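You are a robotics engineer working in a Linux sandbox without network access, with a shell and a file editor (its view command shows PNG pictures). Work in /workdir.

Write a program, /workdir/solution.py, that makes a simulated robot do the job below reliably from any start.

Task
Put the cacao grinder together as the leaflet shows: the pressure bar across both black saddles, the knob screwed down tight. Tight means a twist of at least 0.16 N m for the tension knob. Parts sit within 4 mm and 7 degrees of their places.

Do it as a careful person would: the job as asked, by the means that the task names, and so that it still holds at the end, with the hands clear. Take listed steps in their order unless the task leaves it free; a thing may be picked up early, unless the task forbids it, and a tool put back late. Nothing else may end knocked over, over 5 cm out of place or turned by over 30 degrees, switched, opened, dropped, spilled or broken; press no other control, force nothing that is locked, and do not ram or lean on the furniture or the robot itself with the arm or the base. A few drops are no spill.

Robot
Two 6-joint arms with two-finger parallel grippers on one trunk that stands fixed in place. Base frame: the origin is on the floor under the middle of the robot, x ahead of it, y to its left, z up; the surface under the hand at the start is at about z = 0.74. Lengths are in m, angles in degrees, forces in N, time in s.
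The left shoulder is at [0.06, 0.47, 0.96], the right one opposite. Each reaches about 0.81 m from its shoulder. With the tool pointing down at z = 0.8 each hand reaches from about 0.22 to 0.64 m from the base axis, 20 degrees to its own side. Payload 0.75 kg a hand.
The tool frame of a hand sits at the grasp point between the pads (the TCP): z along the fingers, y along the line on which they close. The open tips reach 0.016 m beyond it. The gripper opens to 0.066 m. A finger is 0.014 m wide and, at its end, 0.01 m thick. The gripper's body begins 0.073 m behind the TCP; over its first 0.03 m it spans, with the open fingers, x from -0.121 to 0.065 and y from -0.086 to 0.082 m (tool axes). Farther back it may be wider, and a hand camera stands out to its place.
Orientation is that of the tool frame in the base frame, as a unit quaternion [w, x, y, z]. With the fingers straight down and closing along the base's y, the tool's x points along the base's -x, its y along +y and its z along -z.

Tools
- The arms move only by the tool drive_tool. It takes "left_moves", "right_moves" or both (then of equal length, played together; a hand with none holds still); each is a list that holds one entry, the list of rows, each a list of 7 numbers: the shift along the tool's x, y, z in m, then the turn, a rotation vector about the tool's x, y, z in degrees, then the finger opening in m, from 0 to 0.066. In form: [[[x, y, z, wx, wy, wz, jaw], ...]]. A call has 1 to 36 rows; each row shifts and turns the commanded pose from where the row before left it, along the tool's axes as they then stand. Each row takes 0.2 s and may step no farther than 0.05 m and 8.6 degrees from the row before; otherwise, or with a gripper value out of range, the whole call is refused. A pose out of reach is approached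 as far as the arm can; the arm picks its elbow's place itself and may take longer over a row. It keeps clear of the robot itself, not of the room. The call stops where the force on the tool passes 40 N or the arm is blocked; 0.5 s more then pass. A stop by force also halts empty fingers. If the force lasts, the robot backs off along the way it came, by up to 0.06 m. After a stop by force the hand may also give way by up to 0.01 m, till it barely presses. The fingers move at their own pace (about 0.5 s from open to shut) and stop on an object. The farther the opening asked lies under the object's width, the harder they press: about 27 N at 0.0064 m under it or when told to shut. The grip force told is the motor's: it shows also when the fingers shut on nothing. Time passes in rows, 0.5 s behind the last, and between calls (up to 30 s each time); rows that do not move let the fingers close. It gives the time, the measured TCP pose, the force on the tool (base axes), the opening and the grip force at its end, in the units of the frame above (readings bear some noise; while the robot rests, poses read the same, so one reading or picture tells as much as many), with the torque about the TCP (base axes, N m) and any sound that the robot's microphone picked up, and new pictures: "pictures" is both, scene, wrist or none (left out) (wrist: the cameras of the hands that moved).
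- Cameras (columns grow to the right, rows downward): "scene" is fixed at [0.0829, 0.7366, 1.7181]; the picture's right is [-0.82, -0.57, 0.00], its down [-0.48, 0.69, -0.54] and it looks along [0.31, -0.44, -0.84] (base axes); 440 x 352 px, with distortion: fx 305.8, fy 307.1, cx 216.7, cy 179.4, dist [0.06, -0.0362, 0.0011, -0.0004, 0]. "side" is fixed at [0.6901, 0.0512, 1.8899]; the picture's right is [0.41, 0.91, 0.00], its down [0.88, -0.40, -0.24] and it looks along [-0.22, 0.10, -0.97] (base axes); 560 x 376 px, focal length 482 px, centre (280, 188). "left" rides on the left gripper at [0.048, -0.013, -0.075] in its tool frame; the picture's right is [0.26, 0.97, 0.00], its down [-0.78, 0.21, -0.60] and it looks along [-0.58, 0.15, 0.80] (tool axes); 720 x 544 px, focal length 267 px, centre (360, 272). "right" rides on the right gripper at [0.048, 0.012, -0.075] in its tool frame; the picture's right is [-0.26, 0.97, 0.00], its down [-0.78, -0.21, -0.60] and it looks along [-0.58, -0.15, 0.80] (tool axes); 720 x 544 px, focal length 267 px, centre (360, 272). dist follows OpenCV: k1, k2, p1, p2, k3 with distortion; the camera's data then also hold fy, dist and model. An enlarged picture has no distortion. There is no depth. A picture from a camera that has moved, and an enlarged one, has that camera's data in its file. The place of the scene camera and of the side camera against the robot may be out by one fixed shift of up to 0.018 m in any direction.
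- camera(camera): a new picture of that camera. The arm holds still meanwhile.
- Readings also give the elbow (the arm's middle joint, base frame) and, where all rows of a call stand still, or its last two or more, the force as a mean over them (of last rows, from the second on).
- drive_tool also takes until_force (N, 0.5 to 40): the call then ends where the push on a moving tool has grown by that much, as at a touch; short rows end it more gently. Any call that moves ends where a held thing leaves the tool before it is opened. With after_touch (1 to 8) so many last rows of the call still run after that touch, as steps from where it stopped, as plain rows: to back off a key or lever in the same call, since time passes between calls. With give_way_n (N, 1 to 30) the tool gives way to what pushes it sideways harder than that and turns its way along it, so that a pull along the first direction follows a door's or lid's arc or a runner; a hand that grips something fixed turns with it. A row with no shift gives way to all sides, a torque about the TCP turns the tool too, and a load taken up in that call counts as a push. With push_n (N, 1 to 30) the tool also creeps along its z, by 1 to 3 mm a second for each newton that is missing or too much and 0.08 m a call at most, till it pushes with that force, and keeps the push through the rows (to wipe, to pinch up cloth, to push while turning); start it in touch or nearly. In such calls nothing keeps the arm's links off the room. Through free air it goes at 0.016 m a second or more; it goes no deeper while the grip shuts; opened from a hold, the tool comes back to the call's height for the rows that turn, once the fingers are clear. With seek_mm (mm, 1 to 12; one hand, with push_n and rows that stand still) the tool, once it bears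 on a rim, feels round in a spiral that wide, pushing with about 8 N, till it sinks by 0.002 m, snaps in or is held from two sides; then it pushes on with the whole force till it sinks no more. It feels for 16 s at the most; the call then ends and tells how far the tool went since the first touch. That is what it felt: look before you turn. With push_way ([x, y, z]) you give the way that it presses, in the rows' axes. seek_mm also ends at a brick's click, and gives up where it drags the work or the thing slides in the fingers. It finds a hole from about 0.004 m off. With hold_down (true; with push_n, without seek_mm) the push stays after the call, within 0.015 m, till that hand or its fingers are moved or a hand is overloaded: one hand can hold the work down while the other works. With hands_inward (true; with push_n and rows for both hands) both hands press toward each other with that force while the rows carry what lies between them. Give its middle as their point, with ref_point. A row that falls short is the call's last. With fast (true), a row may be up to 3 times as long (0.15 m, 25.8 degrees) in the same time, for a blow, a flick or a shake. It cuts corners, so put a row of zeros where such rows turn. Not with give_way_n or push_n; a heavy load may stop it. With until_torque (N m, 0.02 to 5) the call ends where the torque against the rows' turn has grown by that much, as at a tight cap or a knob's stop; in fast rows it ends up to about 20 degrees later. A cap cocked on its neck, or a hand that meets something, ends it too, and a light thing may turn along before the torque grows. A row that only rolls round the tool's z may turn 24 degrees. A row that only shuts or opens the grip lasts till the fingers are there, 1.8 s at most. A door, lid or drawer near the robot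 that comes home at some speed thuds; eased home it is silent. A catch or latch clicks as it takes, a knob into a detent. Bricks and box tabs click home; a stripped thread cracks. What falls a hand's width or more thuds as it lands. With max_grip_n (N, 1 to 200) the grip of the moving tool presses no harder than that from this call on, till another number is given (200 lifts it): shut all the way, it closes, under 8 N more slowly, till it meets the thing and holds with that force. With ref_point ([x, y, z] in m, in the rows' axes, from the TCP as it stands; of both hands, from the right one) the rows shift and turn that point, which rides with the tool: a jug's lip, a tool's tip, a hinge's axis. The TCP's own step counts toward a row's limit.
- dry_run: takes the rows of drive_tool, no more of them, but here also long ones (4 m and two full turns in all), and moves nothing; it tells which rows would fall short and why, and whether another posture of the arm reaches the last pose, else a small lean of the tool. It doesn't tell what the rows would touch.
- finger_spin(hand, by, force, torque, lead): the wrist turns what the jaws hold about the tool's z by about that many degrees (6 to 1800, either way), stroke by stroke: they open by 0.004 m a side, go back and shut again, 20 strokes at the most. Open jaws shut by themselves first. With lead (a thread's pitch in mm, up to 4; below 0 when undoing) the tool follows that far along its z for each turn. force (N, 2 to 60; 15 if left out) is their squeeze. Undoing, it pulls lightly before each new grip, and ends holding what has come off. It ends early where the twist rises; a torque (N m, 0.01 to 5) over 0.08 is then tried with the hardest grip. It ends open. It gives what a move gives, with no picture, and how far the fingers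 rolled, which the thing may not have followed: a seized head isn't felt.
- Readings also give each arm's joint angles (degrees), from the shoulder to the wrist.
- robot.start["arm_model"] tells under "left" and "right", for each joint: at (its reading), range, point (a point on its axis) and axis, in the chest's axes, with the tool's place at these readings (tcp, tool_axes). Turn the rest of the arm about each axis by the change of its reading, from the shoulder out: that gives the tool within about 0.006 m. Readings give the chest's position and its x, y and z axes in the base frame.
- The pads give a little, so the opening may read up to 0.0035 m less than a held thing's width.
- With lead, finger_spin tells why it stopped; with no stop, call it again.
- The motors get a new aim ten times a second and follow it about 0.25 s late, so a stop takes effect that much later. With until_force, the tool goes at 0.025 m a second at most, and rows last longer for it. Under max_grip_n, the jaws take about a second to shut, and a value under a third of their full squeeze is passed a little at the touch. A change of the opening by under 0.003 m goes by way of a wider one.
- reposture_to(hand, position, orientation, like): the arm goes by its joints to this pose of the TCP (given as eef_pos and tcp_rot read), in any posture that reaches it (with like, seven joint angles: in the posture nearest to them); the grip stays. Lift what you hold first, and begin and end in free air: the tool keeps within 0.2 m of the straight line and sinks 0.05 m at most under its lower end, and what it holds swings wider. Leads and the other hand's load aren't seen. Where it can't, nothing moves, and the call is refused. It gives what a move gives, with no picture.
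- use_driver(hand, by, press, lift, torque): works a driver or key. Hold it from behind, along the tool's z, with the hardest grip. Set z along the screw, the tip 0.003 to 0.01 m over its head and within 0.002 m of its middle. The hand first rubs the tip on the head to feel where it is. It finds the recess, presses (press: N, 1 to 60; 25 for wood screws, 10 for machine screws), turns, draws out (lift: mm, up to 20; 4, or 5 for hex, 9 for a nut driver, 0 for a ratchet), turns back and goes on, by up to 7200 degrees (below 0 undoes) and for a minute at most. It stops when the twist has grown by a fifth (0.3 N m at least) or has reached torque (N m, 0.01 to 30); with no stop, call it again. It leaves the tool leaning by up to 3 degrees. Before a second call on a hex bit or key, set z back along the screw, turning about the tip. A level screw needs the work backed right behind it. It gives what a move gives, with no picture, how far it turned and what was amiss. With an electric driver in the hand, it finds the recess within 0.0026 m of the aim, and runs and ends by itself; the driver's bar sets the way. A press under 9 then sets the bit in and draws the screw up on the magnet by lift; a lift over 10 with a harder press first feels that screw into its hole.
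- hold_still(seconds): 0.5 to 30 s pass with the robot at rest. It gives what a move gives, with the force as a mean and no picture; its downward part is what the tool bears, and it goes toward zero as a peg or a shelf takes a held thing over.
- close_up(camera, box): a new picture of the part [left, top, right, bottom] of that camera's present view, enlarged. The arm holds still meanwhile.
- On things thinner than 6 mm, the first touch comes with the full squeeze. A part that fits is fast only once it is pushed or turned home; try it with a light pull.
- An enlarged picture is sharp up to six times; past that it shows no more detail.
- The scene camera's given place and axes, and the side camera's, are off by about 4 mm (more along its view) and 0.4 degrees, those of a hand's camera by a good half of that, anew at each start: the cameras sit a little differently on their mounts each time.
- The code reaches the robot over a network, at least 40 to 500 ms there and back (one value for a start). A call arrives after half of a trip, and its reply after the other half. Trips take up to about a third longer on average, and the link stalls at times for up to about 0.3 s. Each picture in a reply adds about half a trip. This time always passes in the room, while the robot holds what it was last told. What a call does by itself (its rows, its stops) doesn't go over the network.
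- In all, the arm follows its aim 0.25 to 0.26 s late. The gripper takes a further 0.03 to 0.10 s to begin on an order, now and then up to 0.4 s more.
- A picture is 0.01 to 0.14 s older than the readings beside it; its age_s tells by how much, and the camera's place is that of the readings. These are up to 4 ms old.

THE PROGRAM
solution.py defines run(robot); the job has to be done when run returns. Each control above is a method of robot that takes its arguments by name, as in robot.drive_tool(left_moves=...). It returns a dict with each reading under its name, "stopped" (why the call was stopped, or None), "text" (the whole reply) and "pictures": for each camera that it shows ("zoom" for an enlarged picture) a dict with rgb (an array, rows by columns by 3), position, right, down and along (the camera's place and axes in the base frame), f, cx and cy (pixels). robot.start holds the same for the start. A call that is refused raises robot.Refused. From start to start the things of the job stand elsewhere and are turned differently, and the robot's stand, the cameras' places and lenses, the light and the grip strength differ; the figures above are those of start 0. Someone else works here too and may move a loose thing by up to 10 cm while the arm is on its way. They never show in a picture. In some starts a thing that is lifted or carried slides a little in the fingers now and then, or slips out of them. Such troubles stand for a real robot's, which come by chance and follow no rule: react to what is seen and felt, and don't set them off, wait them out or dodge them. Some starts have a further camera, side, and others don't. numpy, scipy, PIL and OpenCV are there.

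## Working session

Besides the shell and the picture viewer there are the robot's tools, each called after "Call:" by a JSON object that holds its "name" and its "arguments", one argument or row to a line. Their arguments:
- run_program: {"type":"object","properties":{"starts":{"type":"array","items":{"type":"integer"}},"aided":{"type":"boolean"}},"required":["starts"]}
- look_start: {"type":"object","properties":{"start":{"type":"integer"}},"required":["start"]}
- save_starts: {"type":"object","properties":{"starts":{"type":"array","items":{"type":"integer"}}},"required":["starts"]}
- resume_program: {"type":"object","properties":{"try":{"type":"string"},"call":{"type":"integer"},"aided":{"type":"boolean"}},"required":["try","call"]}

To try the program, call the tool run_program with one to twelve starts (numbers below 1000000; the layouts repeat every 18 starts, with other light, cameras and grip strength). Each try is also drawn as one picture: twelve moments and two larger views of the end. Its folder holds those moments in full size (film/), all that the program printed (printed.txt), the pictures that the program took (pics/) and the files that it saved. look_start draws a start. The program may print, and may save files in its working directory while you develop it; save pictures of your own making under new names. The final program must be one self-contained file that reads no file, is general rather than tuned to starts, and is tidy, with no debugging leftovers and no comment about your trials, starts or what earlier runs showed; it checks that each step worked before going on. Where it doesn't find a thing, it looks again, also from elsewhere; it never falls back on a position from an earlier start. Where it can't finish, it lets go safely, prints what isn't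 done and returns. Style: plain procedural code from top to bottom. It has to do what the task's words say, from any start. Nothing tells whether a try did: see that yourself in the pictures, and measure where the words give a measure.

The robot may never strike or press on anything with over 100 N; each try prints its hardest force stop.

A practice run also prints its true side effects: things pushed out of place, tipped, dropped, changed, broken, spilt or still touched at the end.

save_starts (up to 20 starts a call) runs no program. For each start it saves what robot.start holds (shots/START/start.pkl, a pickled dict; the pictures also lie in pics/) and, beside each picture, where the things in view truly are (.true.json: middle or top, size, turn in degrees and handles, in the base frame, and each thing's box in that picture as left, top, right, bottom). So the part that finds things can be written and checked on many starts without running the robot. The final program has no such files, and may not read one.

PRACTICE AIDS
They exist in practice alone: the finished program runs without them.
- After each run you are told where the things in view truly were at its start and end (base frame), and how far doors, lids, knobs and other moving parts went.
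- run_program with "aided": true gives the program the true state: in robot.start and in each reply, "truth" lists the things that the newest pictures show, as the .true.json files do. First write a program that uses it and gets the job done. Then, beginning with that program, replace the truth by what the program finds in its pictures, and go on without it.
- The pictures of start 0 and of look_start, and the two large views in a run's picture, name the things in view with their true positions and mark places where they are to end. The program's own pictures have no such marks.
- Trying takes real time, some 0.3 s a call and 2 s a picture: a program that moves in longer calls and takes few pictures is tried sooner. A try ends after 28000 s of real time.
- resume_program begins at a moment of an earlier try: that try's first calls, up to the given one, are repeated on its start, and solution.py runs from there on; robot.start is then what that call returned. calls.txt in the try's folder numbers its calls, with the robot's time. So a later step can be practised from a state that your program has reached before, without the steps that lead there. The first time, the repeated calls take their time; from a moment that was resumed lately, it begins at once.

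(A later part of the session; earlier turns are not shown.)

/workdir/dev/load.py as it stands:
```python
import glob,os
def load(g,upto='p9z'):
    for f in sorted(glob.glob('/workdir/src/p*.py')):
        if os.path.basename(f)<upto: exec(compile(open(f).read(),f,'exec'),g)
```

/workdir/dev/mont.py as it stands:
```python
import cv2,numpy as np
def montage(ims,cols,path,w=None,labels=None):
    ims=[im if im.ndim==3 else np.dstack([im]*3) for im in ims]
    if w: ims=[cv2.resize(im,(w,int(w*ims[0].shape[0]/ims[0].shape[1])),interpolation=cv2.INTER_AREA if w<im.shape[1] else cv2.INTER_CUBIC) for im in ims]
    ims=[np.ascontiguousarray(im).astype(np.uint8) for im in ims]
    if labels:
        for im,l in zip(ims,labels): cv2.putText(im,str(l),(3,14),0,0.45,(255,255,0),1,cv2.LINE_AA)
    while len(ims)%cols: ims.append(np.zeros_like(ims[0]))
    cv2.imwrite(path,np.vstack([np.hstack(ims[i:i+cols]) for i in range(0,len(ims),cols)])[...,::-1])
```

```bash
cd /workdir; cat src/p8_act.py
```

```text
# ---------------------------------------------------------------- moving about

HOVER = 0.05
ROUND = ("drum", "ring", "seat", "spring", "knob")


def heights_to_joints(arm, T, heights):
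    path = [joints_for(arm, shift(z=height) @ T) for height in heights]
    return [q for q in path if q is not None]


def climb(arm, T):
    """Poses in steps straight up from T, drawn in toward the shoulder where that is out of reach."""
    inward = unit((SHOULDER * [1, arm["side"], 1] - T[:3, 3]) * [1, 1, 0])
    poses = [T]
    while poses[-1][2, 3] < 1.15:
        options = np.array([frame(p=0.02 * UP + pull * inward) @ poses[-1] for pull in np.arange(0, 0.04, 0.002)])
        good = within_limits(rough_joints(arm, options))
        if not good.any():
            break
        poses.append(options[good.argmax()])
    return poses


def carried_points(arm):
    points = hand_points(round(max(arm["jaw"], arm["opening"]) / MM))
    if arm["held"]:
        points = np.vstack([points, np.float32(carry(arm["hold"], part_points(arm["held"]["name"])))])
    return points


def line_clearance(arm, room, a, b):
    """The clearance of the hand, its load and the forearm while the joints go straight from a to b."""
    q = np.linspace(a, b, int(np.abs(a - b) @ [1, 1, 1, 0.4, 0.4, 0.2]) + 2)
    poses = np.array([shift(z=-0.01) @ tool_pose(arm, angles, np.zeros(6)) for angles in q])
    if not within_limits(q[1:-1]).all():
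        return 0
    return min(clearance_at(room, poses, carried_points(arm)).min(), forearm_clearance(room, arm, poses, q).min())


def ready_joints(arm):
    return solve(arm["side"], frame(DOWN, (0.3, 0.47 * arm["side"], 1.1)))


def route(arm, room, T):
    """Joint angles that lead up from where the hand is, across above everything, and down to T; None if there are none."""
    ends = [climb(arm, tool_pose(arm)), climb(arm, T)]
    joints = [[joints_for(arm, pose) for pose in poses] for poses in ends]
    if any(q is None for q in joints[0] + joints[1]):
        return None
    free = [clearance_at(room, shift(z=-0.01) @ np.array(poses), carried_points(arm)) for poses in ends]
    for needed, detour in itertools.product((20, 12, 5), (False, True)):
        for height in np.arange(0.78, 1.17, 0.03):
            i, j = (next((k for k, pose in enumerate(poses) if pose[2, 3] >= height and room_at[k] >= needed), len(poses) - 1)
                    for poses, room_at in zip(ends, free))
            corners = [joints[0][i], joints[1][j]]
            if detour:
                corners.insert(1, np.r_[np.mean(corners, 0)[0], ready_joints(arm)[1:5], np.mean(corners, 0)[5]])
            if all(line_clearance(arm, room, a, b) >= needed for a, b in zip(corners, corners[1:])):
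                return joints[0][1:i + 1] + corners[1:] + joints[1][:j + 1][::-1]
    return None


def travel(arm, things, T):
    """Takes the hand to T and lets it come to rest. Tells whether it got there."""
    now = tool_pose(arm)
    if gap(shift(z=T[2, 3] - now[2, 3]) @ now, T) < (3 * MM, 3) and gap(now, T)[1] < 3:
        path = heights_to_joints(arm, T, np.linspace(now[2, 3] - T[2, 3], 0, 4)[1:])
    else:
        path = route(arm, make_room(things, [arm["held"]]), T)
    return path is not None and follow(arm, path, 0.6 if arm["load"] > 0.3 else 1.0, rest=3)


def park(arms, things, but=None):
    """Takes the arms out of each other's way."""
    for arm in arms:
        if arm is not but and np.abs(arm["q"] - ready_joints(arm)).max() > 8:
            travel(arm, things, tool_pose(arm, ready_joints(arm)))


def move_vertically(arm, T, pace=0.4, rest=0, free=True):
    """Takes the hand to T, which lies above or below it."""
    drop = tool_pose(arm)[2, 3] - T[2, 3]
    heights = np.linspace(drop, 0, int(abs(drop) / 0.015) + 3)
    path = heights_to_joints(arm, T, heights)
    if arm["load"] == MASSES["drum"]:
        places = (T @ arm["hold"])[:3, 3] + np.outer(heights, UP)
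        path = (heavy_path(arm, upright(tool_pose(arm) @ arm["hold"], 0), places, arm["hold"]) or [path])[0]
    return follow(arm, path[1:], pace, rest, free)


def set_jaw(arm, opening):
    arm["jaw"] = float(np.clip(opening, 0, OPEN))
    send(arm, [], rest=2)


# ---------------------------------------------------------------- looking closely

def enlarged(arm, box):
    reply = arm["robot"].close_up(camera=arm["hand"], box=[round(float(side)) for side in box])
    return hand_view(arm, reply["pictures"]["zoom"])


def take_picture(arm, points=None):
    """A view from where the hand rests, enlarged around the points if there are any."""
    size = np.array(arm["lens"]["rgb"].shape[1::-1])
    box = np.r_[0, 0, size]
    if points is not None:
        pixels = project({**arm["lens"], "pose": tool_pose(arm) @ camera_mount(arm)}, points).clip(0, size)
        half = size / 2 * np.clip(((np.ptp(pixels, axis=0) + 40) / size).max(), 1 / 6, 1)
        centre = np.clip((pixels.min(0) + pixels.max(0)) / 2, half, size - half)
        box = np.r_[centre - half, centre + half]
    return enlarged(arm, box)


def corners_of(thing):
    return carry(thing["pose"], thing["shape"]["corners"])


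def all_but(things, *left_out):
    return [thing for thing in things if not any(thing is other for other in left_out) and thing["name"] != "board"]


def enough(thing):
    """The share of its edges that must be found for a thing to count as seen."""
    return 0.25 if thing["name"] == "runner" else 0.42


def refit(thing, views, things, prior, reach):
    """The best pose near the thing's supposed one, and the share of its edges found there."""
    scene, blockers = placed([thing]), placed(all_but(things, thing))
    starts = [np.eye(4)] + [slide for _, slide in slide_search(views[0], scene, 2 * reach, blockers)]
    motion, share, _ = max((fit(views, scene, prior, reach, blockers, start) for start in starts), key=lambda found: found[1])
    return motion @ thing["pose"], share


def check_lying(thing, views, things):
    """Corrects the pose of a loose thing. Gives the pose in which this camera sees it, or None."""
    board = named(things, "board")[0]
    share, seen = fit_lying(thing["shape"], thing["pose"], views, board, placed(all_but(things, thing)), 5 * MM)
    if share < enough(thing):
        return None
    put_at(thing, seen, board)
    centre = carry(seen, thing["shape"]["middle"])
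    sight, off = centre - views[0]["pose"][:3, 3], centre[2] - middle(thing)[2]
    along_sight = sight / sight[2] * (np.clip(off, -1.5 * MM, 1.5 * MM) - off)
    return frame(p=along_sight + off * UP) @ thing["pose"]


def check_hold(arm, views, things):
    """Corrects how the part sits between the pads, where it may have slid or swung. Tells whether it is seen there."""
    thing, tool = arm["held"], views[0]["tool"]
    prior, best = spread((2, 0.4, 2), (1.5, 5, 1.5), tool[:3, :3]), (None, 0.0)
    for swung, reach in ((0, 2.5), (0, 6), (12, 4), (-12, 4), (24, 4), (-24, 4), (36, 4), (-36, 4)):
        thing["pose"] = tool @ nudge(np.radians([0, 0, 0, 0, swung, 0]), PAD) @ arm["hold"]
        pose, share = refit(thing, views, things, prior, reach * MM)
        best = (pose, share) if share > best[1] + 0.04 else best
        if best[1] > enough(thing) + 0.2:
            break
    if best[1] > enough(thing):
        arm["hold"] = inv(tool) @ best[0]
    thing["pose"] = tool @ arm["hold"]
    return best[1] > enough(thing)


def riders_of(carrier, things):
    """The carrier and the parts that are seated on it."""
    kinds = {"base": STEPS, "cradle": ("runner", "saddle", "scraper")}.get(carrier["name"], ())
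    return [carrier] + [thing for thing in named(things, *kinds) if thing.get("seated")]


def check_carrier(carrier, views, things):
    """Corrects the pose of the base or the cradle, with all that sits on it. Tells whether it is seen."""
    firm = [carrier] + named(riders_of(carrier, things)[1:], "drum")
    prior = spread((2, 2, 0.6), (0.15, 0.15, 1)) if carrier["name"] == "base" else spread((2, 2, 0.6), (0.5, 0.5, 3))
    motion, share, _ = fit(views, placed(firm), prior, 3 * MM, placed(all_but(things, *firm)))
    if share > 0.4:
        for thing in riders_of(carrier, things):
            thing["pose"] = motion @ thing["pose"]
    return share > 0.4


def look_at(arms, things, point, radius, earlier=()):
    """A wide and an enlarged view of the surroundings of the point, from another side than the earlier views."""
    turns = np.array([frame(rot(z=heading) @ rot(y=-tilt) @ DOWN @ rot(z=spin)) for heading in range(-90, 91, 30)
                      for tilt in (0, 15, 30, 45) for spin in range(0, 360, 60)])
    sights, room, options = turns[:, :3, :3] @ unit(np.array([-0.22, 0, 1])), make_room(things), []
    around = point + 0.5 * radius * np.array([X, -X, Y, -Y, 0 * X])
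    for arm, distance in itertools.product(arms, (0.17, 0.24, 0.31)):
        tools = turns.copy()
        tools[:, :3, 3] = point - distance * sights - turns[:, :3, :3] @ arm["eye"][:3, 3]
        q = rough_joints(arm, tools)
        costs = strain(q) + 4 * (1 + sights[:, 2]) + np.abs(np.nan_to_num(q) - arm["q"]).max(1) / 150
        costs += 15 * abs(distance - 0.12 - 1.5 * radius)
        for view in earlier:
            costs += 12 * np.maximum(sights @ unit(point - view["pose"][:3, 3]) - 0.85, 0)
        for i in np.argsort(costs)[:np.isfinite(costs).sum()][:40]:
            if clearance_at(room, tools[i:i + 1], hand_points(66))[0] >= 20:
                view = {**arm["lens"], "pose": tools[i] @ arm["eye"], "blockers": []}
                taller = [thing for thing in all_but(things) if not covered(point, [thing])]
                options.append((costs[i] - 6 * shows(view, around, taller).mean(), arm, tools[i]))
    for _, arm, tool in sorted(options, key=lambda option: option[0])[:4]:
        park(arms, things, but=arm)
        arm["jaw"] = arm["jaw"] if arm["held"] else OPEN
        if travel(arm, things, tool):
            return [take_picture(arm), take_picture(arm, point + radius * np.vstack([np.eye(3), -np.eye(2, 3)]))]
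    return []


# ---------------------------------------------------------------- picking and placing

def holds(arm):
    """Whether the fingers still stand as far apart as when they took the part."""
    return arm["opening"] > 0.55 * arm["width"]


def let_go(arm):
    arm["held"] = None
    set_jaw(arm, arm["width"] + SPARE)
    arm["load"] = 0.0


def pick_up(plan, things):
    """Takes the thing as planned. Gives what went wrong, or None."""
    arm, thing = plan["arm"], plan["thing"]
    thing["pose"], arm["width"] = plan["from"], plan["width"]
    lift = lift_to_clear(make_room(things, [thing]), thing["name"], thing["pose"])
    hover = climb(arm, thing["pose"] @ plan["grip"])[:int(max(HOVER, lift + 0.02) / 0.02 + 1.5)][-1]
    roomy = clearance_at(make_room(things), [hover], hand_points(66))[0] >= 5
    arm["jaw"] = OPEN if roomy else min(OPEN, plan["width"] + SPARE)
    if not travel(arm, things, hover):
        return "no way"
    seen = check_lying(thing, [take_picture(arm, corners_of(thing))], things)
    if seen is None:
        return "not there"
    if thing["name"] in ROUND + ("runner",) and thing["name"] != "knob":
        seen = seen @ turn(z=rotvec(inv(seen) @ plan["from"])[2])
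    tool = seen @ plan["grip"]
    distance, angle = gap(tool @ frame(p=PAD), plan["from"] @ plan["grip"] @ frame(p=PAD))
    if (distance > 4 * MM or angle > 6 or not within_limits(rough_joints(arm, tool))) and not plan.get("insist"):
        return "lies otherwise"
    arm["jaw"] = min(OPEN, plan["width"] + SPARE)
    move_vertically(arm, shift(z=0.016) @ tool)
    settle(arm, shift(z=0.016) @ tool, PAD, 1.5 * MM, 4 * MM, 2)
    move_vertically(arm, shift(z=0.001) @ tool, 0.15, free=False)
    settle(arm, tool, PAD, 1.0 * MM, 0.8 * MM, 4)
    grip = inv(seen) @ tool_pose(arm)
    set_jaw(arm, 0)
    if not holds(arm) or arm["opening"] > plan["width"] + 3 * MM:
        let_go(arm)
        move_vertically(arm, hover, rest=3)
        return "missed"
    square_on = frame(swing(grip[:3, 1], plan["grip"][:3, 1]) @ grip[:3, :3])
    square_on[:3, 3] = carry(grip, PAD) - square_on[:3, :3] @ PAD
    square_on = square_on @ shift(y=(plan["grip"][:3, 3] - square_on[:3, 3]) @ square_on[:3, 1])
    arm["hold"], arm["held"], arm["load"] = inv(square_on), thing, MASSES.get(thing["name"], 0.02)
    if thing["name"] != "drum":
        move_vertically(arm, shift(z=hover[2, 3] - tool[2, 3]) @ tool, 0.25)
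    return None if holds(arm) else "slipped"


def above(arm, target, height):
    """The tool's pose that holds the part this high above the target.

    A round part keeps its present turn. A saddle keeps out from the cradle's hub till its legs are past it."""
    if arm["held"]["name"] in ROUND:
        target = target @ turn(z=rotvec(inv(target) @ tool_pose(arm) @ arm["hold"])[2])
    return frame(p=height * UP + arm["outward"] * np.interp(height, (0.02, 0.028), (0.6 * MM, 3 * MM))) @ target @ inv(arm["hold"])


def height_above(arm, target, point):
    return -offset(arm, above(arm, target, 0), point)[2]


def lower(arm, target, point):
    """Lowers the held part toward the target in short steps. Gives the height above it at which the part ends."""
    height, trail = height_above(arm, target, point), 0.0
    while True:
        aim = max(height - 9 * MM, 0)
        through = move_vertically(arm, above(arm, target, aim - trail), 0.12, free=False)
        height = height_above(arm, target, point)
        if not through or height < 1.2 * MM or height > aim + 4 * MM or aim == 0:
            return height
        trail = np.clip(trail + 0.5 * (height - aim), -2 * MM, 3 * MM)


def feel_in(arm):
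    """Lets the held part feel for its hole with a light push, and pushes it home."""
    down = read_pose(arm, arm["reply"])[:3, :3].T @ -UP
    take_readings(arm, arm["robot"].drive_tool(**{arm["hand"] + "_moves": [[[0.0] * 6 + [arm["jaw"]]] * 2]},
                                               push_n=8, seek_mm=4, push_way=down.tolist()))
    sync(arm, arm["q"])


def lowest_point(arm, target):
    """The middle of the held part's underside at the target, in the tool's frame."""
    shape = arm["held"]["shape"]
    return carry(arm["hold"] @ inv(target), np.r_[carry(target, shape["middle"])[:2], carry(target, shape["corners"])[:, 2].min()])


def bring_over(plan, things):
    """Carries the held part to just above its target and checks both. Gives what went wrong, or None."""
    arm, thing = plan["arm"], plan["thing"]
    carrier, room = seats(thing["name"], things)[1], make_room(things, [thing])
    plan["lift"] = lift_to_clear(room, thing["name"], plan["to"])
    if thing["name"] == "knob" and plan["final"]:
        plan["to"] = plan["to"] @ turn(z=sweep(arm, room, plan["to"], plan["to"] @ inv(arm["hold"]))[0])
    if thing["name"] == "drum":
        start = tool_pose(arm) @ arm["hold"]
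        found = heavy_path(arm, start, drum_places(room, start, plan["to"]), arm["hold"])
        there = found and follow(arm, found[0], 0.6, rest=3)
    else:
        there = travel(arm, things, shift(z=plan["lift"] + 0.012) @ plan["to"] @ inv(arm["hold"]))
    thing["pose"] = tool_pose(arm) @ arm["hold"]
    if not holds(arm):
        return "slipped"
    if not there:
        return "not carried"
    views = [take_picture(arm, np.vstack([corners_of(thing), corners_of(thing) - 0.03 * UP]))]
    if not check_hold(arm, views, things) and plan["final"] and thing["name"] != "drum":
        return "askew in the hand"
    if plan["final"]:
        on_carrier = inv(carrier["pose"]) @ plan["to"]
        if not check_carrier(carrier, views + [take_picture(arm)], things) and thing["name"] != "drum":
            return "seat not there"
        plan["to"] = carrier["pose"] @ on_carrier
    arm["outward"] = unit((plan["to"] - carrier["pose"])[:3, 3] * [1, 1, 0]) * (thing["name"] == "saddle" and plan["final"])
    tool = plan["to"] @ inv(arm["hold"])
    if plan["final"] and thing["name"] != "drum" and (
            joints_for(arm, tool) is None or not clearance_at(room, [shift(z=3 * MM) @ tool], hand_points(round(arm["opening"] / MM)))[0]):
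        return "askew in the hand"
    return None


def put_down(plan, things):
    """Carries the held part to its target and lowers it there. Gives what went wrong, or None."""
    arm, thing = plan["arm"], plan["thing"]
    for _ in range(3):
        trouble = bring_over(plan, things)
        if trouble:
            return trouble
        target, point = plan["to"], lowest_point(arm, plan["to"])
        move_vertically(arm, above(arm, target, plan["lift"] + MM), 0.15)
        if plan["final"]:
            settle(arm, above(arm, target, plan["lift"] + MM), point, 0.7 * MM, 3 * MM, 3, 8 if thing["name"] in ROUND else 1)
        if lower(arm, target, point) > 3 * MM and plan["final"] and holds(arm) and thing["name"] != "knob":
            feel_in(arm)
        thing["pose"] = tool_pose(arm) @ arm["hold"]
        if not holds(arm):
            return "slipped"
        if height_above(arm, target, point) < (4 if plan["final"] else 12) * MM:
            thing["pose"] = above(arm, target, -plan["drop"]) @ arm["hold"]
            return None
    return "stuck"


def withdraw(arm, height):
    """Lets go, and lifts the hand away."""
    let_go(arm)
    move_vertically(arm, climb(arm, tool_pose(arm))[:int(height / 0.02 + 1.9)][-1])
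    set_jaw(arm, OPEN)


def lay_down(plan, arms, things):
    """Puts the held part on a free place of the board, or failing that where it came from."""
    arm, thing = plan["arm"], plan["thing"]
    room, target = make_room(things, [thing]), plan["from"]
    if thing["name"] != "drum":
        places, lay = free_places(arms, room, named(things, "board")[0], thing["name"])
        grip = {"pose": inv(arm["hold"])[None], "width": np.array([arm["width"]])}
        costs, twins = hold_costs([arm], room, thing["name"], grip, places, 0.03)
        if np.isfinite(costs).any():
            best = (costs[:, 0, 0] + lay).argmin()
            target = places[best] @ symmetries(thing["name"])[twins[best, 0, 0]]
    put_down({**plan, "to": target, "final": False, "drop": 0}, things)
    withdraw(arm, HOVER)


def pull_base(arms, things, tool, way):
    """Takes the shaft low down and draws the base along the board."""
    arm, base = arms[0], named(things, "base")[0]
    park(arms, things, but=arm)
    arm["jaw"], arm["width"], grip = OPEN, 0.0176, inv(base["pose"]) @ tool
    if not travel(arm, things, shift(z=0.04) @ tool) or not check_carrier(base, [take_picture(arm)], things):
        return
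    arm["jaw"], tool = 0.034, base["pose"] @ grip
    move_vertically(arm, tool)
    settle(arm, tool, PAD, 1.5 * MM, 2 * MM, 3)
    set_jaw(arm, 0)
    for _ in range(6):
        done = (tool_pose(arm) - tool)[:3, 3] @ way / (way @ way)
        path = [joints_for(arm, frame(p=share * way + 5 * MM * UP) @ tool) for share in np.arange(done + 0.1, 1.2, 0.1)]
        if done > 0.9 or not holds(arm) or any(q is None for q in path):
            break
        follow(arm, path, 0.1, free=False)
    base["pose"] = frame(p=(tool_pose(arm) - tool)[:3, 3] * [1, 1, 0]) @ base["pose"]
    sync(arm, arm["q"])
    set_jaw(arm, OPEN)
    move_vertically(arm, shift(z=0.04) @ tool_pose(arm))


# ---------------------------------------------------------------- the knob

PITCH, THREAD_END = 1.25 * MM, 201 * MM
TIGHT = 0.35  # N m above the wrist's friction: twice the least that counts as tight


def screwed(shaft, angle):
    """The motion that follows the shaft's thread by this angle; below 0 it screws down."""
    return shaft @ shift(z=PITCH * angle / 360) @ turn(z=angle) @ inv(shaft)


def sweep(arm, room, shaft, tool):
    """The first and the last angle of the longest stroke that the hand can make round the shaft from this pose."""
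    angles = np.arange(360, -361, -6)
    poses = np.array([shaft @ turn(z=angle) @ inv(shaft) @ tool for angle in angles])
    q = rough_joints(arm, poses)
    good = np.maximum(strain(q), strain(rough_joints(arm, shift(z=0.022) @ poses))) < 2
    good[good] = good.any() and clearance_at(room, poses[good], hand_points(66)) >= 3
    joined = good[:-1] & good[1:] & (np.abs(np.diff(q, axis=0)).max(1) < 15)
    ends = np.flatnonzero(np.diff(np.r_[0, joined, 0])).reshape(-1, 2)
    return angles[ends[np.diff(ends).argmax()]] if len(ends) else (0, 0)


def stroke(arm, shaft, tool, start, end, pace=1.0, **options):
    """Takes the hand along the thread from one angle to another. Tells whether it got through."""
    angles = np.linspace(start, end, int((start - end) / 7.5) + 2)[1:]
    path = [joints_for(arm, screwed(shaft, angle) @ tool) for angle in angles]
    return follow(arm, [q for q in path if q is not None], pace, free=False, **options)


def twist(arm):
    return arm["reply"][arm["hand"] + "_torque"][2]


def turn_knob(arm, shaft, tool, span):
    """Grips the knob and turns it by up to span degrees, in short steps once it resists. Tells whether it is tight."""
    stroke(arm, shaft, tool, 0, -6, 0.4)
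    friction = twist(arm)
    set_jaw(arm, 0)
    if not holds(arm) or stroke(arm, shaft, tool, -6, -span, until_torque=0.12):
        return False
    reached = (rotvec(tool_pose(arm) @ inv(tool))[2] - 10) % 360 - 350
    for angle in np.arange(reached, max(reached - 60, -span), -2.5):
        stroke(arm, shaft, tool, angle, angle - 2.5)
        if twist(arm) - friction > TIGHT:
            return True
    return False


def screw_down(plan, things):
    """Starts the held knob on its thread and screws it down stroke by stroke. Gives what went wrong, or None."""
    arm, knob, base = plan["arm"], plan["thing"], named(things, "base")[0]
    room, tool = make_room(things, [knob]), above(arm, plan["to"], -7 * MM)
    move_vertically(arm, tool, 0.1, free=False)
    first, last = sweep(arm, room, base["pose"], tool)
    stroke(arm, base["pose"], tool, 0, max(last - first + 12, -300), until_torque=0.3)
    grips = [shift(z=0.019) @ turn(y=tilt) @ frame(DOWN) @ shift(z=-0.008) for tilt in (0, 10, -10, 20, -20, 30, -30)]
    tight, height = False, 207.5 * MM
    for _ in range(40):
        yaw = rotvec(upright(inv(base["pose"]) @ tool_pose(arm) @ arm["hold"], 0))[2]
        knob["pose"] = base["pose"] @ shift(z=height) @ turn(z=yaw)
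        sweeps = [sweep(arm, room, base["pose"], knob["pose"] @ grip) for grip in grips]
        best = np.argmax([min(first - last, 140) for first, last in sweeps])
        tool = knob["pose"] @ turn(z=sweeps[best][0]) @ grips[best]
        withdraw(arm, 0.02)
        if not travel(arm, things, shift(z=0.022) @ tool):
            return "no way"
        pose, share = refit(knob, [take_picture(arm, corners_of(knob))], things, spread(2, (3, 3, 20)), 3 * MM)
        if share < enough(knob):
            return "not there"
        knob["pose"], height = pose, (inv(base["pose"]) @ pose)[2, 3]
        if tight:
            return None if height < THREAD_END + 2.5 * MM else "jammed"
        tool = shift(z=pose[2, 3] - (tool @ inv(grips[best]))[2, 3]) @ tool
        move_vertically(arm, tool, 0.15, free=False)
        settle(arm, tool, np.array([0, 0, 0.008]), 1.0 * MM, 2 * MM, 3, 3)
        arm["hold"] = inv(screwed(base["pose"], -6) @ tool) @ pose
        tight = turn_knob(arm, base["pose"], shift(z=-5 * MM * (height > 207.3 * MM)) @ tool, min(-np.diff(sweeps[best])[0], 330))
        height = max((inv(base["pose"]) @ pose)[2, 3] - 0.5 * MM, THREAD_END)
    return "not tight"
```

```bash
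cd /workdir; cat dev/driver.py dev/harness.py dev/show.sh; cat dev/common.py; ls dev; ls runs | tail -12; df -h /workdir | tail -1; free -m
```

```text
import sys; sys.path.insert(0,'/workdir/dev')
from load import load; load(globals()); exec(open('/workdir/dev/harness.py').read())
FROM=None; UPTO=13
def run(robot):
    robot=Proxy(robot); first=-1
    if FROM: arms,things,more=restore(robot,FROM); first=more['step']
    else:
        arms=[make_arm(robot,h) for h in('left','right')]; things=first_look(arms)
    if first<0: checkpoint(arms,things,step=-1); make_way(arms,things); first=0
    for k,name in list(enumerate(STEPS))[first:UPTO]:
        checkpoint(arms,things,step=k)
        if not fit_part(arms,things,name): log('GAVE UP',name); return
    checkpoint(arms,things,step=UPTO)
    import resource; log('END cpu',round(time.process_time()),'rss',resource.getrusage(0).ru_maxrss//1024)
"""Dev harness: logging, checkpoints. exec'd into solution's globals after src."""
import pickle,os,time,sys
np.set_printoptions(precision=2,suppress=True,linewidth=200)
LOG=open('log.txt','w'); CALLS=[0]; NOW=[0.0]; PIC=[0]; LAST={}
def log(*a): print(f'[{CALLS[0]} {NOW[0]:.0f}]',*a,file=LOG,flush=True)
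class Proxy:
    def __init__(s,r): s._r=r; s.start=r.start; s.Refused=r.Refused
    def __getattr__(s,n):
        f=getattr(s._r,n)
        def g(**k):
            CALLS[0]+=1; r=f(**k); NOW[0]=r.get('t',NOW[0])
            if r.get('truth'): LAST['truth']=r['truth']
            if r.get('stopped'): log('STOPPED',n,r['stopped'])
            t=r.get('text','')
            for line in t.split('\n'):
                if 'sound' in line or 'heard' in line or 'microphone' in line: log('SOUND',line)
            return r
        return g
def d6(T,p=None):
    p=np.zeros(3) if p is None else p
    return f'{((carry(T,p)-p)*1000).round(1)} {rotvec(T).round(1)}'
def overlay(tag,views,scenes,blockers=()):
    for v in views:
        im=v['rgb'].copy()
        for scene,col in scenes:
            P,_,_,_=seen_edges(v,scene,list(blockers)+v.get('blockers',[]),500)
            for u in project(v,P): cv2.circle(im,(int(u[0]*16),int(u[1]*16)),12,col,-1,cv2.LINE_AA,4)
        os.makedirs('ov',exist_ok=True); PIC[0]+=1; cv2.imwrite(f'ov/{CALLS[0]:03d}_{PIC[0]}_{tag}.jpg',im[...,::-1],[1,88])
def wrap(name):
    def deco(f):
        real=globals()[name]; globals()[name]=lambda *a,**k:f(real,*a,**k)
    return deco
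def strip(t): return {k:v for k,v in t.items() if k not in('top',) and (k!='shape' or t['name']=='leaflet')}
def dump_case(tag,views,things,**more):
    os.makedirs('cases',exist_ok=True)
    V=[{'jpg':cv2.imencode('.png',v['rgb'])[1],**{k:v[k] for k in('pose','f','centre','tool','opening','q','torque')},'hand':v['arm']['hand']} for v in views]
    pickle.dump((V,[strip(t) for t in things],more),open(f'cases/{CALLS[0]:03d}_{tag}.pkl','wb'))
@wrap('refit')
def _(real,thing,views,things,prior,reach):
    pose,share=real(thing,views,things,prior,reach)
    log('  refit',thing['name'],d6(pose@inv(thing['pose']),middle(thing)),round(share,2)); return pose,share
@wrap('fit_lying')
def _(real,*a):
    r=real(*a); LAST['share']=r[0]; return r
@wrap('check_lying')
def _(real,thing,views,things):
    dump_case('lying_'+thing['name'],views,things,index=[t is thing for t in things].index(True))
    T=thing['pose']; r=real(thing,views,things)
    if r is not None: log('  lying',thing['name'],d6(r@inv(T),middle(thing)),'vs flat',d6(r@inv(thing['pose']),middle(thing)),round(LAST['share'],2))
    overlay('lying_'+thing['name'],views,[([(thing['shape'],T if r is None else r)],(255,0,255))],placed(all_but(things,thing))); return r
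@wrap('check_hold')
def _(real,arm,views,things):
    h=arm['hold']; dump_case('hold_'+arm['held']['name'],views,things,hold=h,index=[t is arm['held'] for t in things].index(True))
    r=real(arm,views,things); log('  hold change (tool axes)',d6(arm['hold']@inv(h),PAD),r)
    overlay('hold_'+arm['held']['name'],views,[(placed([arm['held']]),(255,0,255))]); return r
@wrap('check_carrier')
def _(real,carrier,views,things):
    T=carrier['pose']; dump_case('carrier',views,things); r=real(carrier,views,things); log('  carrier',carrier['name'],d6(carrier['pose']@inv(T),T[:3,3]+0.15*UP*(carrier['name']=='base')),r)
    overlay('carrier',views,[(placed([carrier]+[t for t in things if t.get('seated') and t is not carrier]),(0,255,255))],placed(all_but(things))); return r
@wrap('settle')
def _(real,arm,T,point,*a,**k):
    e=lambda:((carry(tool_pose(arm),point)-carry(T,point))*1000).round(1)
    e0,c=e(),CALLS[0]; r=real(arm,T,point,*a,**k); log('  settle',e0,'->',e(),rotvec(tool_pose(arm)@inv(T)).round(1),CALLS[0]-c); return r
@wrap('move_vertically')
def _(real,arm,T,*a,**k):
    r=real(arm,T,*a,**k); log('   vert z',round(T[2,3]*1000,1),((carry(tool_pose(arm),PAD)-carry(T,PAD))*1000).round(1),'F',arm['reply'][arm['hand']+'_wrist_force'],'w',round(arm['opening']*1000,1),'lag',(arm['aim']-arm['q']).round(1)); return r
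@wrap('set_jaw')
def _(real,arm,o):
    r=real(arm,o); log('  jaw',round(o*1000,1),round(arm['opening']*1000,1),arm['reply'][arm['hand']+'_gripper_force']); return r
@wrap('travel')
def _(real,arm,things,T):
    r=real(arm,things,T); log('  travel',arm['hand'],r,d6(tool_pose(arm)@inv(T),T[:3,3]),'q',arm['q'].round()); return r
@wrap('lower')
def _(real,arm,target,point):
    r=real(arm,target,point); log('  lower',(-offset(arm,above(arm,target,0),point)*[1e3,1e3,1e3,1,1,1]).round(1),'F',arm['reply'][arm['hand']+'_wrist_force']); LAST['lower']=target,point; return r
@wrap('feel_in')
def _(real,arm):
    r=real(arm); target,point=LAST['lower']; log('  felt',(-offset(arm,above(arm,target,0),point)*[1e3,1e3,1e3,1,1,1]).round(1),'w',round(arm['opening']*1000,1)); return r
def checkpoint(arms,things,**more):
    os.makedirs('cp',exist_ok=True)
    A=[{k:v for k,v in a.items() if k not in('robot','reply','held')} for a in arms]
    pickle.dump((A,[strip(t) for t in things],more,CALLS[0]),open(f'cp/{CALLS[0]}.pkl','wb')); log('CHECKPOINT',CALLS[0],more)
def restore(robot,path):
    A,things,more,CALLS[0]=pickle.load(open(path,'rb'))
    for t in things: t.setdefault('shape',SHAPES.get(t['name']))
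    for a in A: a.update(robot=robot,held=None)
    return A,things,more
def preloaded(robot):
    s=int(os.getcwd().split('start')[-1]); E,P=pickle.load(open(f'/workdir/dev/cal/{s}.pkl','rb')); X=pickle.load(open(f'/workdir/dev/cal/pre{s}.pkl','rb'))
    arms=[make_arm(robot,h) for h in('left','right')]
    for a in arms: a.update(X[0][a['hand']]); sync(a,ready_joints(a))
    things=X[1]
    for t in things: t.setdefault('shape',SHAPES.get(t['name']))
    return arms,things
def tilt(T): return round(np.degrees(np.arccos(min(1,-T[2,2]))))*(1 if T[2,0]>0 else -1)

def true_near(thing):
    L=[t for t in LAST.get('truth',[]) if t['name'].split()[-1]==thing['name']]
    return min(([round(c*1000) for c in t['centre']]+[t.get('tilt'),t.get('yaw')] for t in L),key=lambda c:norm(np.array(c[:3])/1000-middle(thing)),default=None)
@wrap('carry_out')
def _(real,p,arms,things):
    x=p['thing']; log('PLAN',x['name'],p['arm']['hand'],round(p['cost'],1),'final' if p['final'] else 'relay','tilt',tilt(p['from']@p['grip']),tilt(p['to']@p['grip']),'w',round(p['width']*1000),'from',(middle(x)*1000).round(),'to',(carry(p['to'],x['shape']['middle'])*1000).round(),'cpu',round(time.process_time()))
    r=real(p,arms,things); log('DONE' if r is None else 'TROUBLE',x['name'],r or '','seated' if x.get('seated') else '',true_near(x) or ''); return r
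@wrap('pick_up')
def _(real,p,things):
    r=real(p,things); log(' pick',r); return r
@wrap('bring_over')
def _(real,p,things):
    r=real(p,things); log(' over',r); return r
@wrap('lay_down')
def _(real,*a):
    log('LAY DOWN'); return real(*a)
@wrap('is_seated')
def _(real,p,things):
    x=p['thing']; r=real(p,things); v=LAST['view']; dump_case('seated_'+x['name'],[v],things,index=[t is x for t in things].index(True)); overlay('seated_'+x['name'],[v],[(placed([x]),(255,0,255))],placed(all_but(things,x))); return r
@wrap('enlarged')
def _(real,*a):
    LAST['view']=real(*a); return LAST['view']
@wrap('look_at')
def _(real,arms,things,point,radius,earlier=()):
    r=real(arms,things,point,radius,earlier); log('  look_at',(point*1000).round(),round(radius*1000),len(r))
    if r: dump_case('look',r,things,point=point,radius=radius,tone=[(a['grey'],a['vivid']) for a in arms])
    return r
@wrap('inspect')
def _(real,arms,things,spot,names):
    n=len(things); real(arms,things,spot,names); log('INSPECT',(spot*1000).round(),names,'->',[(t['name'],(middle(t)*1000).round(),round(t['share'],2)) for t in things[n:]])
@wrap('find_parts')
def _(real,wide,views,things):
    n=len(things); real(wide,views,things); log('FOUND',[f"{t['name'][:4]} {(middle(t)[:2]*1000).round().astype(int)} {t.get('share',0):.2f}" for t in things[n:]],'missing',missing(things))
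@wrap('find_big_again')
def _(real,arms,things,thing):
    T=thing['pose']; r=real(arms,things,thing); log('BIG AGAIN',thing['name'],r,d6(thing['pose']@inv(T),T[:3,3])); return r
@wrap('pull_base')
def _(real,arms,things,tool,way):
    log('PULL',way*1000,tilt(tool)); f=globals()['follow']
    def spy(arm,path,pace=1,*a,**k):
        r=f(arm,path,pace,*a,**k)
        if pace==0.1: log('  pulled',r,d6(tool_pose(arm)@inv(tool),tool[:3,3]),arm['reply']['left_wrist_force'])
        return r
    globals()['follow']=spy; real(arms,things,tool,way); globals()['follow']=f
@wrap('survey')
def _(real,arms):
    w,s=real(arms); os.makedirs('cases',exist_ok=True)
    pickle.dump(([{'jpg':cv2.imencode('.jpg',v['rgb'],[1,97])[1],**{k:v[k] for k in('f','centre','opening','q','torque')},'hand':v['arm']['hand']} for v in w+s],{a['hand']:a['eye'] for a in arms}),open(f'cases/{CALLS[0]:03d}_survey.pkl','wb')); log('SURVEY'); return w,s


@wrap('stroke')
def _(real,arm,shaft,tool,start,end,*a,**k):
    r=real(arm,shaft,tool,start,end,*a,**k); log('  stroke',round(start),round(end),r,'T',arm['reply'][arm['hand']+'_torque'],'F',arm['reply'][arm['hand']+'_wrist_force'],'q6',round(arm['q'][5]),'at',(carry(inv(shaft)@tool_pose(arm),[0,0,0.008])*1000).round(1),'tilt',tilt(tool)); return r
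@wrap('turn_knob')
def _(real,arm,shaft,tool,span):
    log(' knob truly',true_near({'name':'knob','shape':SHAPES['knob'],'pose':tool}),[t['foot_top_z'] for t in LAST.get('truth',[]) if 'knob' in t['name']]); r=real(arm,shaft,tool,span); log(' tight',r); return r
@wrap('screw_down')
def _(real,p,things):
    r=real(p,things); log('SCREW',r,d6(inv(named(things,'base')[0]['pose'])@p['thing']['pose'])); return r
#!/bin/bash
# usage: show.sh RUN [from-pattern] ; prints log without the descent rows
for d in $(ls -d /workdir/runs/$1*); do echo == $d; sed -n "/${2:-.}/,\$p" $d/log.txt | grep -v "${3:-   vert}" | cut -c1-170; done
import sys,glob,pickle,json,time,os
os.environ.setdefault('OPENBLAS_NUM_THREADS','1')
sys.path.insert(0,'/workdir/dev')
from mont import montage
def _load(g,upto='q'):
    for f in sorted(glob.glob('/workdir/src/p*.py')):
        if os.path.basename(f)<upto: exec(compile(open(f).read(),f,'exec'),g)
_load(globals())
np.set_printoptions(precision=3,suppress=True,linewidth=200)
def draw(view,scene,blockers=(),im=None,col=(255,0,255),most=1500,r=1):
    im=view['rgb'].copy() if im is None else im
    P,t,o,ol=seen_edges(view,scene,list(blockers)+view.get('blockers',[]),most)
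    for u,k in zip(project(view,P),ol): cv2.circle(im,(int(u[0]*16),int(u[1]*16)),int(r*12),col if k else (0,255,255),-1,cv2.LINE_AA,4)
    return im
def survey(s):
    f=sorted(glob.glob(f'/workdir/runs/*_start{s}/survey.pkl'))[0]
    V,E,T=pickle.load(open(f,'rb'))
    arms={h:{'hand':h,'side':1 if h=='left' else -1,'errors':USUAL_ERRORS.copy(),'eye':E[h],'load':0.0} for h in E}
    views=[]
    for i,(h,q,o,p) in enumerate(V):
        sv=lambda p:solve(arms[h]['side'],make_view(p)['pose']@inv(E[h]))
        arms[h]['q']=q+sv(p)-sv(V[i-i%3][3]); arms[h]['opening']=o; views.append(hand_view(arms[h],p))
    for a in arms.values():
        own=[v for v in views[::3] if v['arm'] is a]; find_fingers(a,own)
        for v in views: place_view(v)
        balance_colours(a,own)
    return arms,views
sys.path.insert(0,'/workdir')
def truth(s):
    T={}
    for f in glob.glob(f'/workdir/shots/{s%18}/pics/*.true.json'):
        for t in json.load(open(f))['things']: T[(t['name'],tuple(t['centre']))]=t
    return sorted(T.values(),key=lambda t:t['name'])
def big_truth(s):
    T={t['name'].split()[-1]:t for t in truth(s)}
    return [{'name':n,'shape':SHAPES[n],'pose':frame(rot(z=T[n]['yaw']),(*T[n]['centre'][:2],0.754))} for n in('base','drum','cradle')]

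def calibrated(s):
    arms,views=survey(s); E,P=pickle.load(open(f'/workdir/dev/cal/{s}.pkl','rb')); things=big_truth(s)+[make_thing('board',None)]
    for h in arms: arms[h]['errors']=E[h]
    for t,T in zip(things,P): t['pose']=T
    for v in views: place_view(v)
    return arms,views,things

def small_truth(s,things):
    T0=big_truth(s); A=np.array([t['pose'][:2,3] for t in T0]); B=np.array([t['pose'][:2,3] for t in things[:3]])
    a,b=A-A.mean(0),B-B.mean(0); th=np.degrees(np.arctan2((a[:,0]*b[:,1]-a[:,1]*b[:,0]).sum(),(a*b).sum())); R=rot(z=th)
    M=frame(R,np.r_[B.mean(0),0]-R@np.r_[A.mean(0),0])
    return [(t['name'].split()[-1],carry(M,t['centre']),t) for t in truth(s) if t['name'].split()[-1] in('ring','seat','spring','knob','runner','saddle','scraper','bar','holder','rest')]

def layout(s):
    E,P=pickle.load(open(f'/workdir/dev/cal/{s}.pkl','rb'))
    arms=[{'hand':h,'side':1 if h=='left' else -1,'errors':E[h],'load':0.0} for h in('left','right')]
    things=[{'name':n,'pose':T,'shape':sh or SHAPES[n]} for n,T,sh in pickle.load(open(f'/workdir/dev/cal/things{s}.pkl','rb'))]
    TR=small_truth(s,things); b=named(things,'board')[0]
    things=[x for x in things if x['name'] not in('spring','runner') or min(norm(middle(x)-c) for n,c,t in TR if n==x['name'])<0.012]
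    for n,c,t in TR:
        if min([norm(middle(x)-c) for x in named(things,n)],default=9)>0.015:
            R=rot(z=t['yaw'])@(rot(y=90) if n=='runner' else np.eye(3)); things.append(make_thing(n,frame(R,c-R@SHAPES[n]['middle'])))
    for x in things:
        if x['name'] in GRIPS and x['name'] not in('drum','cradle'):
            sh=x['shape']; R=x['pose'][:3,:3]; N=ConvexHull(sh['corners']).equations[:,:3]@R.T; n=N[N[:,2].argmin()]
            if n[2]<-0.99: R=swing(n,-UP)@R
            low=carry(x['pose'],sh['corners']); sf=surface_at(b,low[low[:,2].argmin()])
            if abs(low[:,2].min()-sf)<0.005: x['pose']=resting(sh,R,middle(x),sf)
            if x['name']=='bar': x['pose']=resting(sh,swing(R[:,2],UP*np.sign(R[2,2]))@R,middle(x),surface_at(b,middle(x)))
            low=carry(x['pose'],sh['corners']); x['pose']=shift(z=max(0,(surface_at(b,low)-low[:,2]).max()))@x['pose']
    return arms,things

def case(path):
    V,things,more=pickle.load(open(glob.glob('/workdir/runs/'+path+'*')[0],'rb'))
    for t in things: t.setdefault('shape',SHAPES.get(t['name']))
    views=[{**v,'rgb':cv2.imdecode(v['jpg'],1),'blurred':{},'blockers':[(fingers(round(v['opening']/MM),1.0),v['tool'])]} for v in V]
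    return views,things,more
def d6(T,p=None):
    p=np.zeros(3) if p is None else p
    return f'{((carry(T,p)-p)*1000).round(1)} {rotvec(T).round(1)}'
def rectify(view,T,z,xs,ys,px=0.1):
    X,Y=np.meshgrid(np.arange(*xs,px),np.arange(*ys,px)); P=carry(T,np.dstack([X,Y,0*X+z])*MM); u=project(view,P).astype(np.float32)
    im=cv2.remap(view['rgb'],u[...,0],u[...,1],cv2.INTER_CUBIC)
    for x in range(int(xs[0]),int(xs[1])): cv2.line(im,(int((x-xs[0])/px),0),(int((x-xs[0])/px),14 if x%5==0 else 6),(255,0,0) if x else (0,0,255),1)
    for y in range(int(ys[0]),int(ys[1])): cv2.line(im,(0,int((y-ys[0])/px)),(14 if y%5==0 else 6,int((y-ys[0])/px)),(255,0,0) if y else (0,0,255),1)
    return im
def topview(things,title='',px=2.2):
    im=np.full((int(560/px),int(1200/px),3),150,np.uint8); P=lambda c:np.int32(np.stack([(0.82-c[:,1])*1000/px,(0.8-c[:,0])*1000/px],1))
    col={'board':(120,170,120),'base':(240,240,240),'drum':(70,70,70),'cradle':(160,90,40),'scraper':(40,40,220),'seat':(0,200,240),'holder':(90,150,200),'rest':(90,150,200),'ring':(255,255,255),'bar':(210,210,210),'leaflet':(200,230,230),'runner':(110,90,110),'spring':(255,0,255)}
    for t in sorted(things,key=lambda t:(t['name']!='board',middle(t)[2])):
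        for so in t['shape']['solids']: cv2.fillConvexPoly(im,cv2.convexHull(P(carry(t['pose'],so['corners']))),col.get(t['name'],(20,20,20)))
    for k in(1,-1): cv2.circle(im,tuple(P(np.array([[0.06,0.47*k]]))[0].tolist()),int(600/px),(0,0,0),1)
    cv2.putText(im,str(title),(5,20),0,.7,(0,255,255),2); return im

def looks(run,*calls):
    V=[]
    for c in calls:
        v,things,more=case(f'{run}/cases/{c:03d}_look')
        for x in v: g,vi=more['tone'][x['hand']=='right']; x['arm']={'grey':g,'vivid':vi,'hand':x['hand']}
        V.append(v)
    return V,things,more

def surveyed(run,k=0):
    V,E=pickle.load(open(sorted(glob.glob(f'/workdir/runs/{run}*/cases/*_survey.pkl'))[k],'rb'))
    arms={h:{'hand':h,'side':1 if h=='left' else -1,'errors':USUAL_ERRORS.copy(),'eye':E[h],'load':0.0} for h in E}
    views=[place_view({**v,'rgb':cv2.imdecode(v['jpg'],1),'blurred':{},'arm':arms[v['hand']]}) for v in V]; n=len(V)//3
    wide,sharp=views[:n],views[n:]; arms=list(arms.values())
    cp=sorted(glob.glob(f'/workdir/runs/{run}*/cp/*.pkl'),key=lambda f:int(os.path.basename(f)[:-4]))
    A,things,_,_=pickle.load(open(cp[0],'rb'))
    for a,b in zip(arms,A): a.update(b)
    for t in things: t.setdefault('shape',SHAPES.get(t['name']))
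    for v in views: place_view(v)
    return arms,wide,sharp,things
__pycache__
base0.py
c1.py
c2.py
c3.py
c4.py
c5.py
c6.py
c7.py
c8.py
cal
common.py
d1.py
d2.py
dims.py
driver.py
f1.py
f2.py
f3.py
f4.py
f5.py
f6.py
f7.py
f8.py
f9.py
g1.py
g2.py
g3.py
g4.py
g5.py
g6.py
g7.py
harness.py
i1.py
i2.py
i3.py
load.py
m_cradle.py
m_rest.py
mont.py
o1.py
pre.py
probe_drag.py
probe_fine.py
probe_knob.py
probe_knob2.py
probe_knob3.py
probe_seek.py
s1.py
show.sh
survey_probe.py
t1.py
t10.py
t11.py
t12.py
t13.py
t14.py
t15.py
t16.py
t17.py
t18.py
t19.py
t2.py
t20.py
t21.py
t3.py
t4.py
t5.py
t6.py
t7.py
t8.py
t9.py
027_start7
028_start12
028_start2
029_start12
029_start2
030_start2
031_start0
031_start6
032_start0
033_start0
034_start11
034_start8
/dev/vda        252G  2.4G   79G   3% /
               total        used        free      shared  buff/cache   available
Mem:            3987         323        3463          13         422        3663
Swap:              0           0           0
```

```bash
cd /workdir; cat dev/mont.py; ls shots shots/11 shots/11/pics; python3 - <<'E'
import sys; sys.path.insert(0,'dev')
import cv2,glob,numpy as np
ims=[]
for s in range(18):
    f=glob.glob(f'shots/{s}/pics/*scene.png')[0]; im=cv2.resize(cv2.imread(f),(330,264)); cv2.putText(im,str(s),(5,25),0,.9,(0,0,255),2); ims.append(im)
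cv2.imwrite('/tmp/scenes.png',np.vstack([np.hstack(ims[i:i+6]) for i in range(0,18,6)]))
E
```

```text
import cv2,numpy as np
def montage(ims,cols,path,w=None,labels=None):
    ims=[im if im.ndim==3 else np.dstack([im]*3) for im in ims]
    if w: ims=[cv2.resize(im,(w,int(w*ims[0].shape[0]/ims[0].shape[1])),interpolation=cv2.INTER_AREA if w<im.shape[1] else cv2.INTER_CUBIC) for im in ims]
    ims=[np.ascontiguousarray(im).astype(np.uint8) for im in ims]
    if labels:
        for im,l in zip(ims,labels): cv2.putText(im,str(l),(3,14),0,0.45,(255,255,0),1,cv2.LINE_AA)
    while len(ims)%cols: ims.append(np.zeros_like(ims[0]))
    cv2.imwrite(path,np.vstack([np.hstack(ims[i:i+cols]) for i in range(0,len(ims),cols)])[...,::-1])
shots:
0
1
10
11
12
13
14
15
16
17
2
3
4
5
6
7
8
9

shots/11:
pics
start.pkl

shots/11/pics:
000_left.json
000_left.png
000_left.true.json
000_right.json
000_right.png
000_right.true.json
000_scene.json
000_scene.png
000_scene.true.json
000_side.json
000_side.png
000_side.true.json
```

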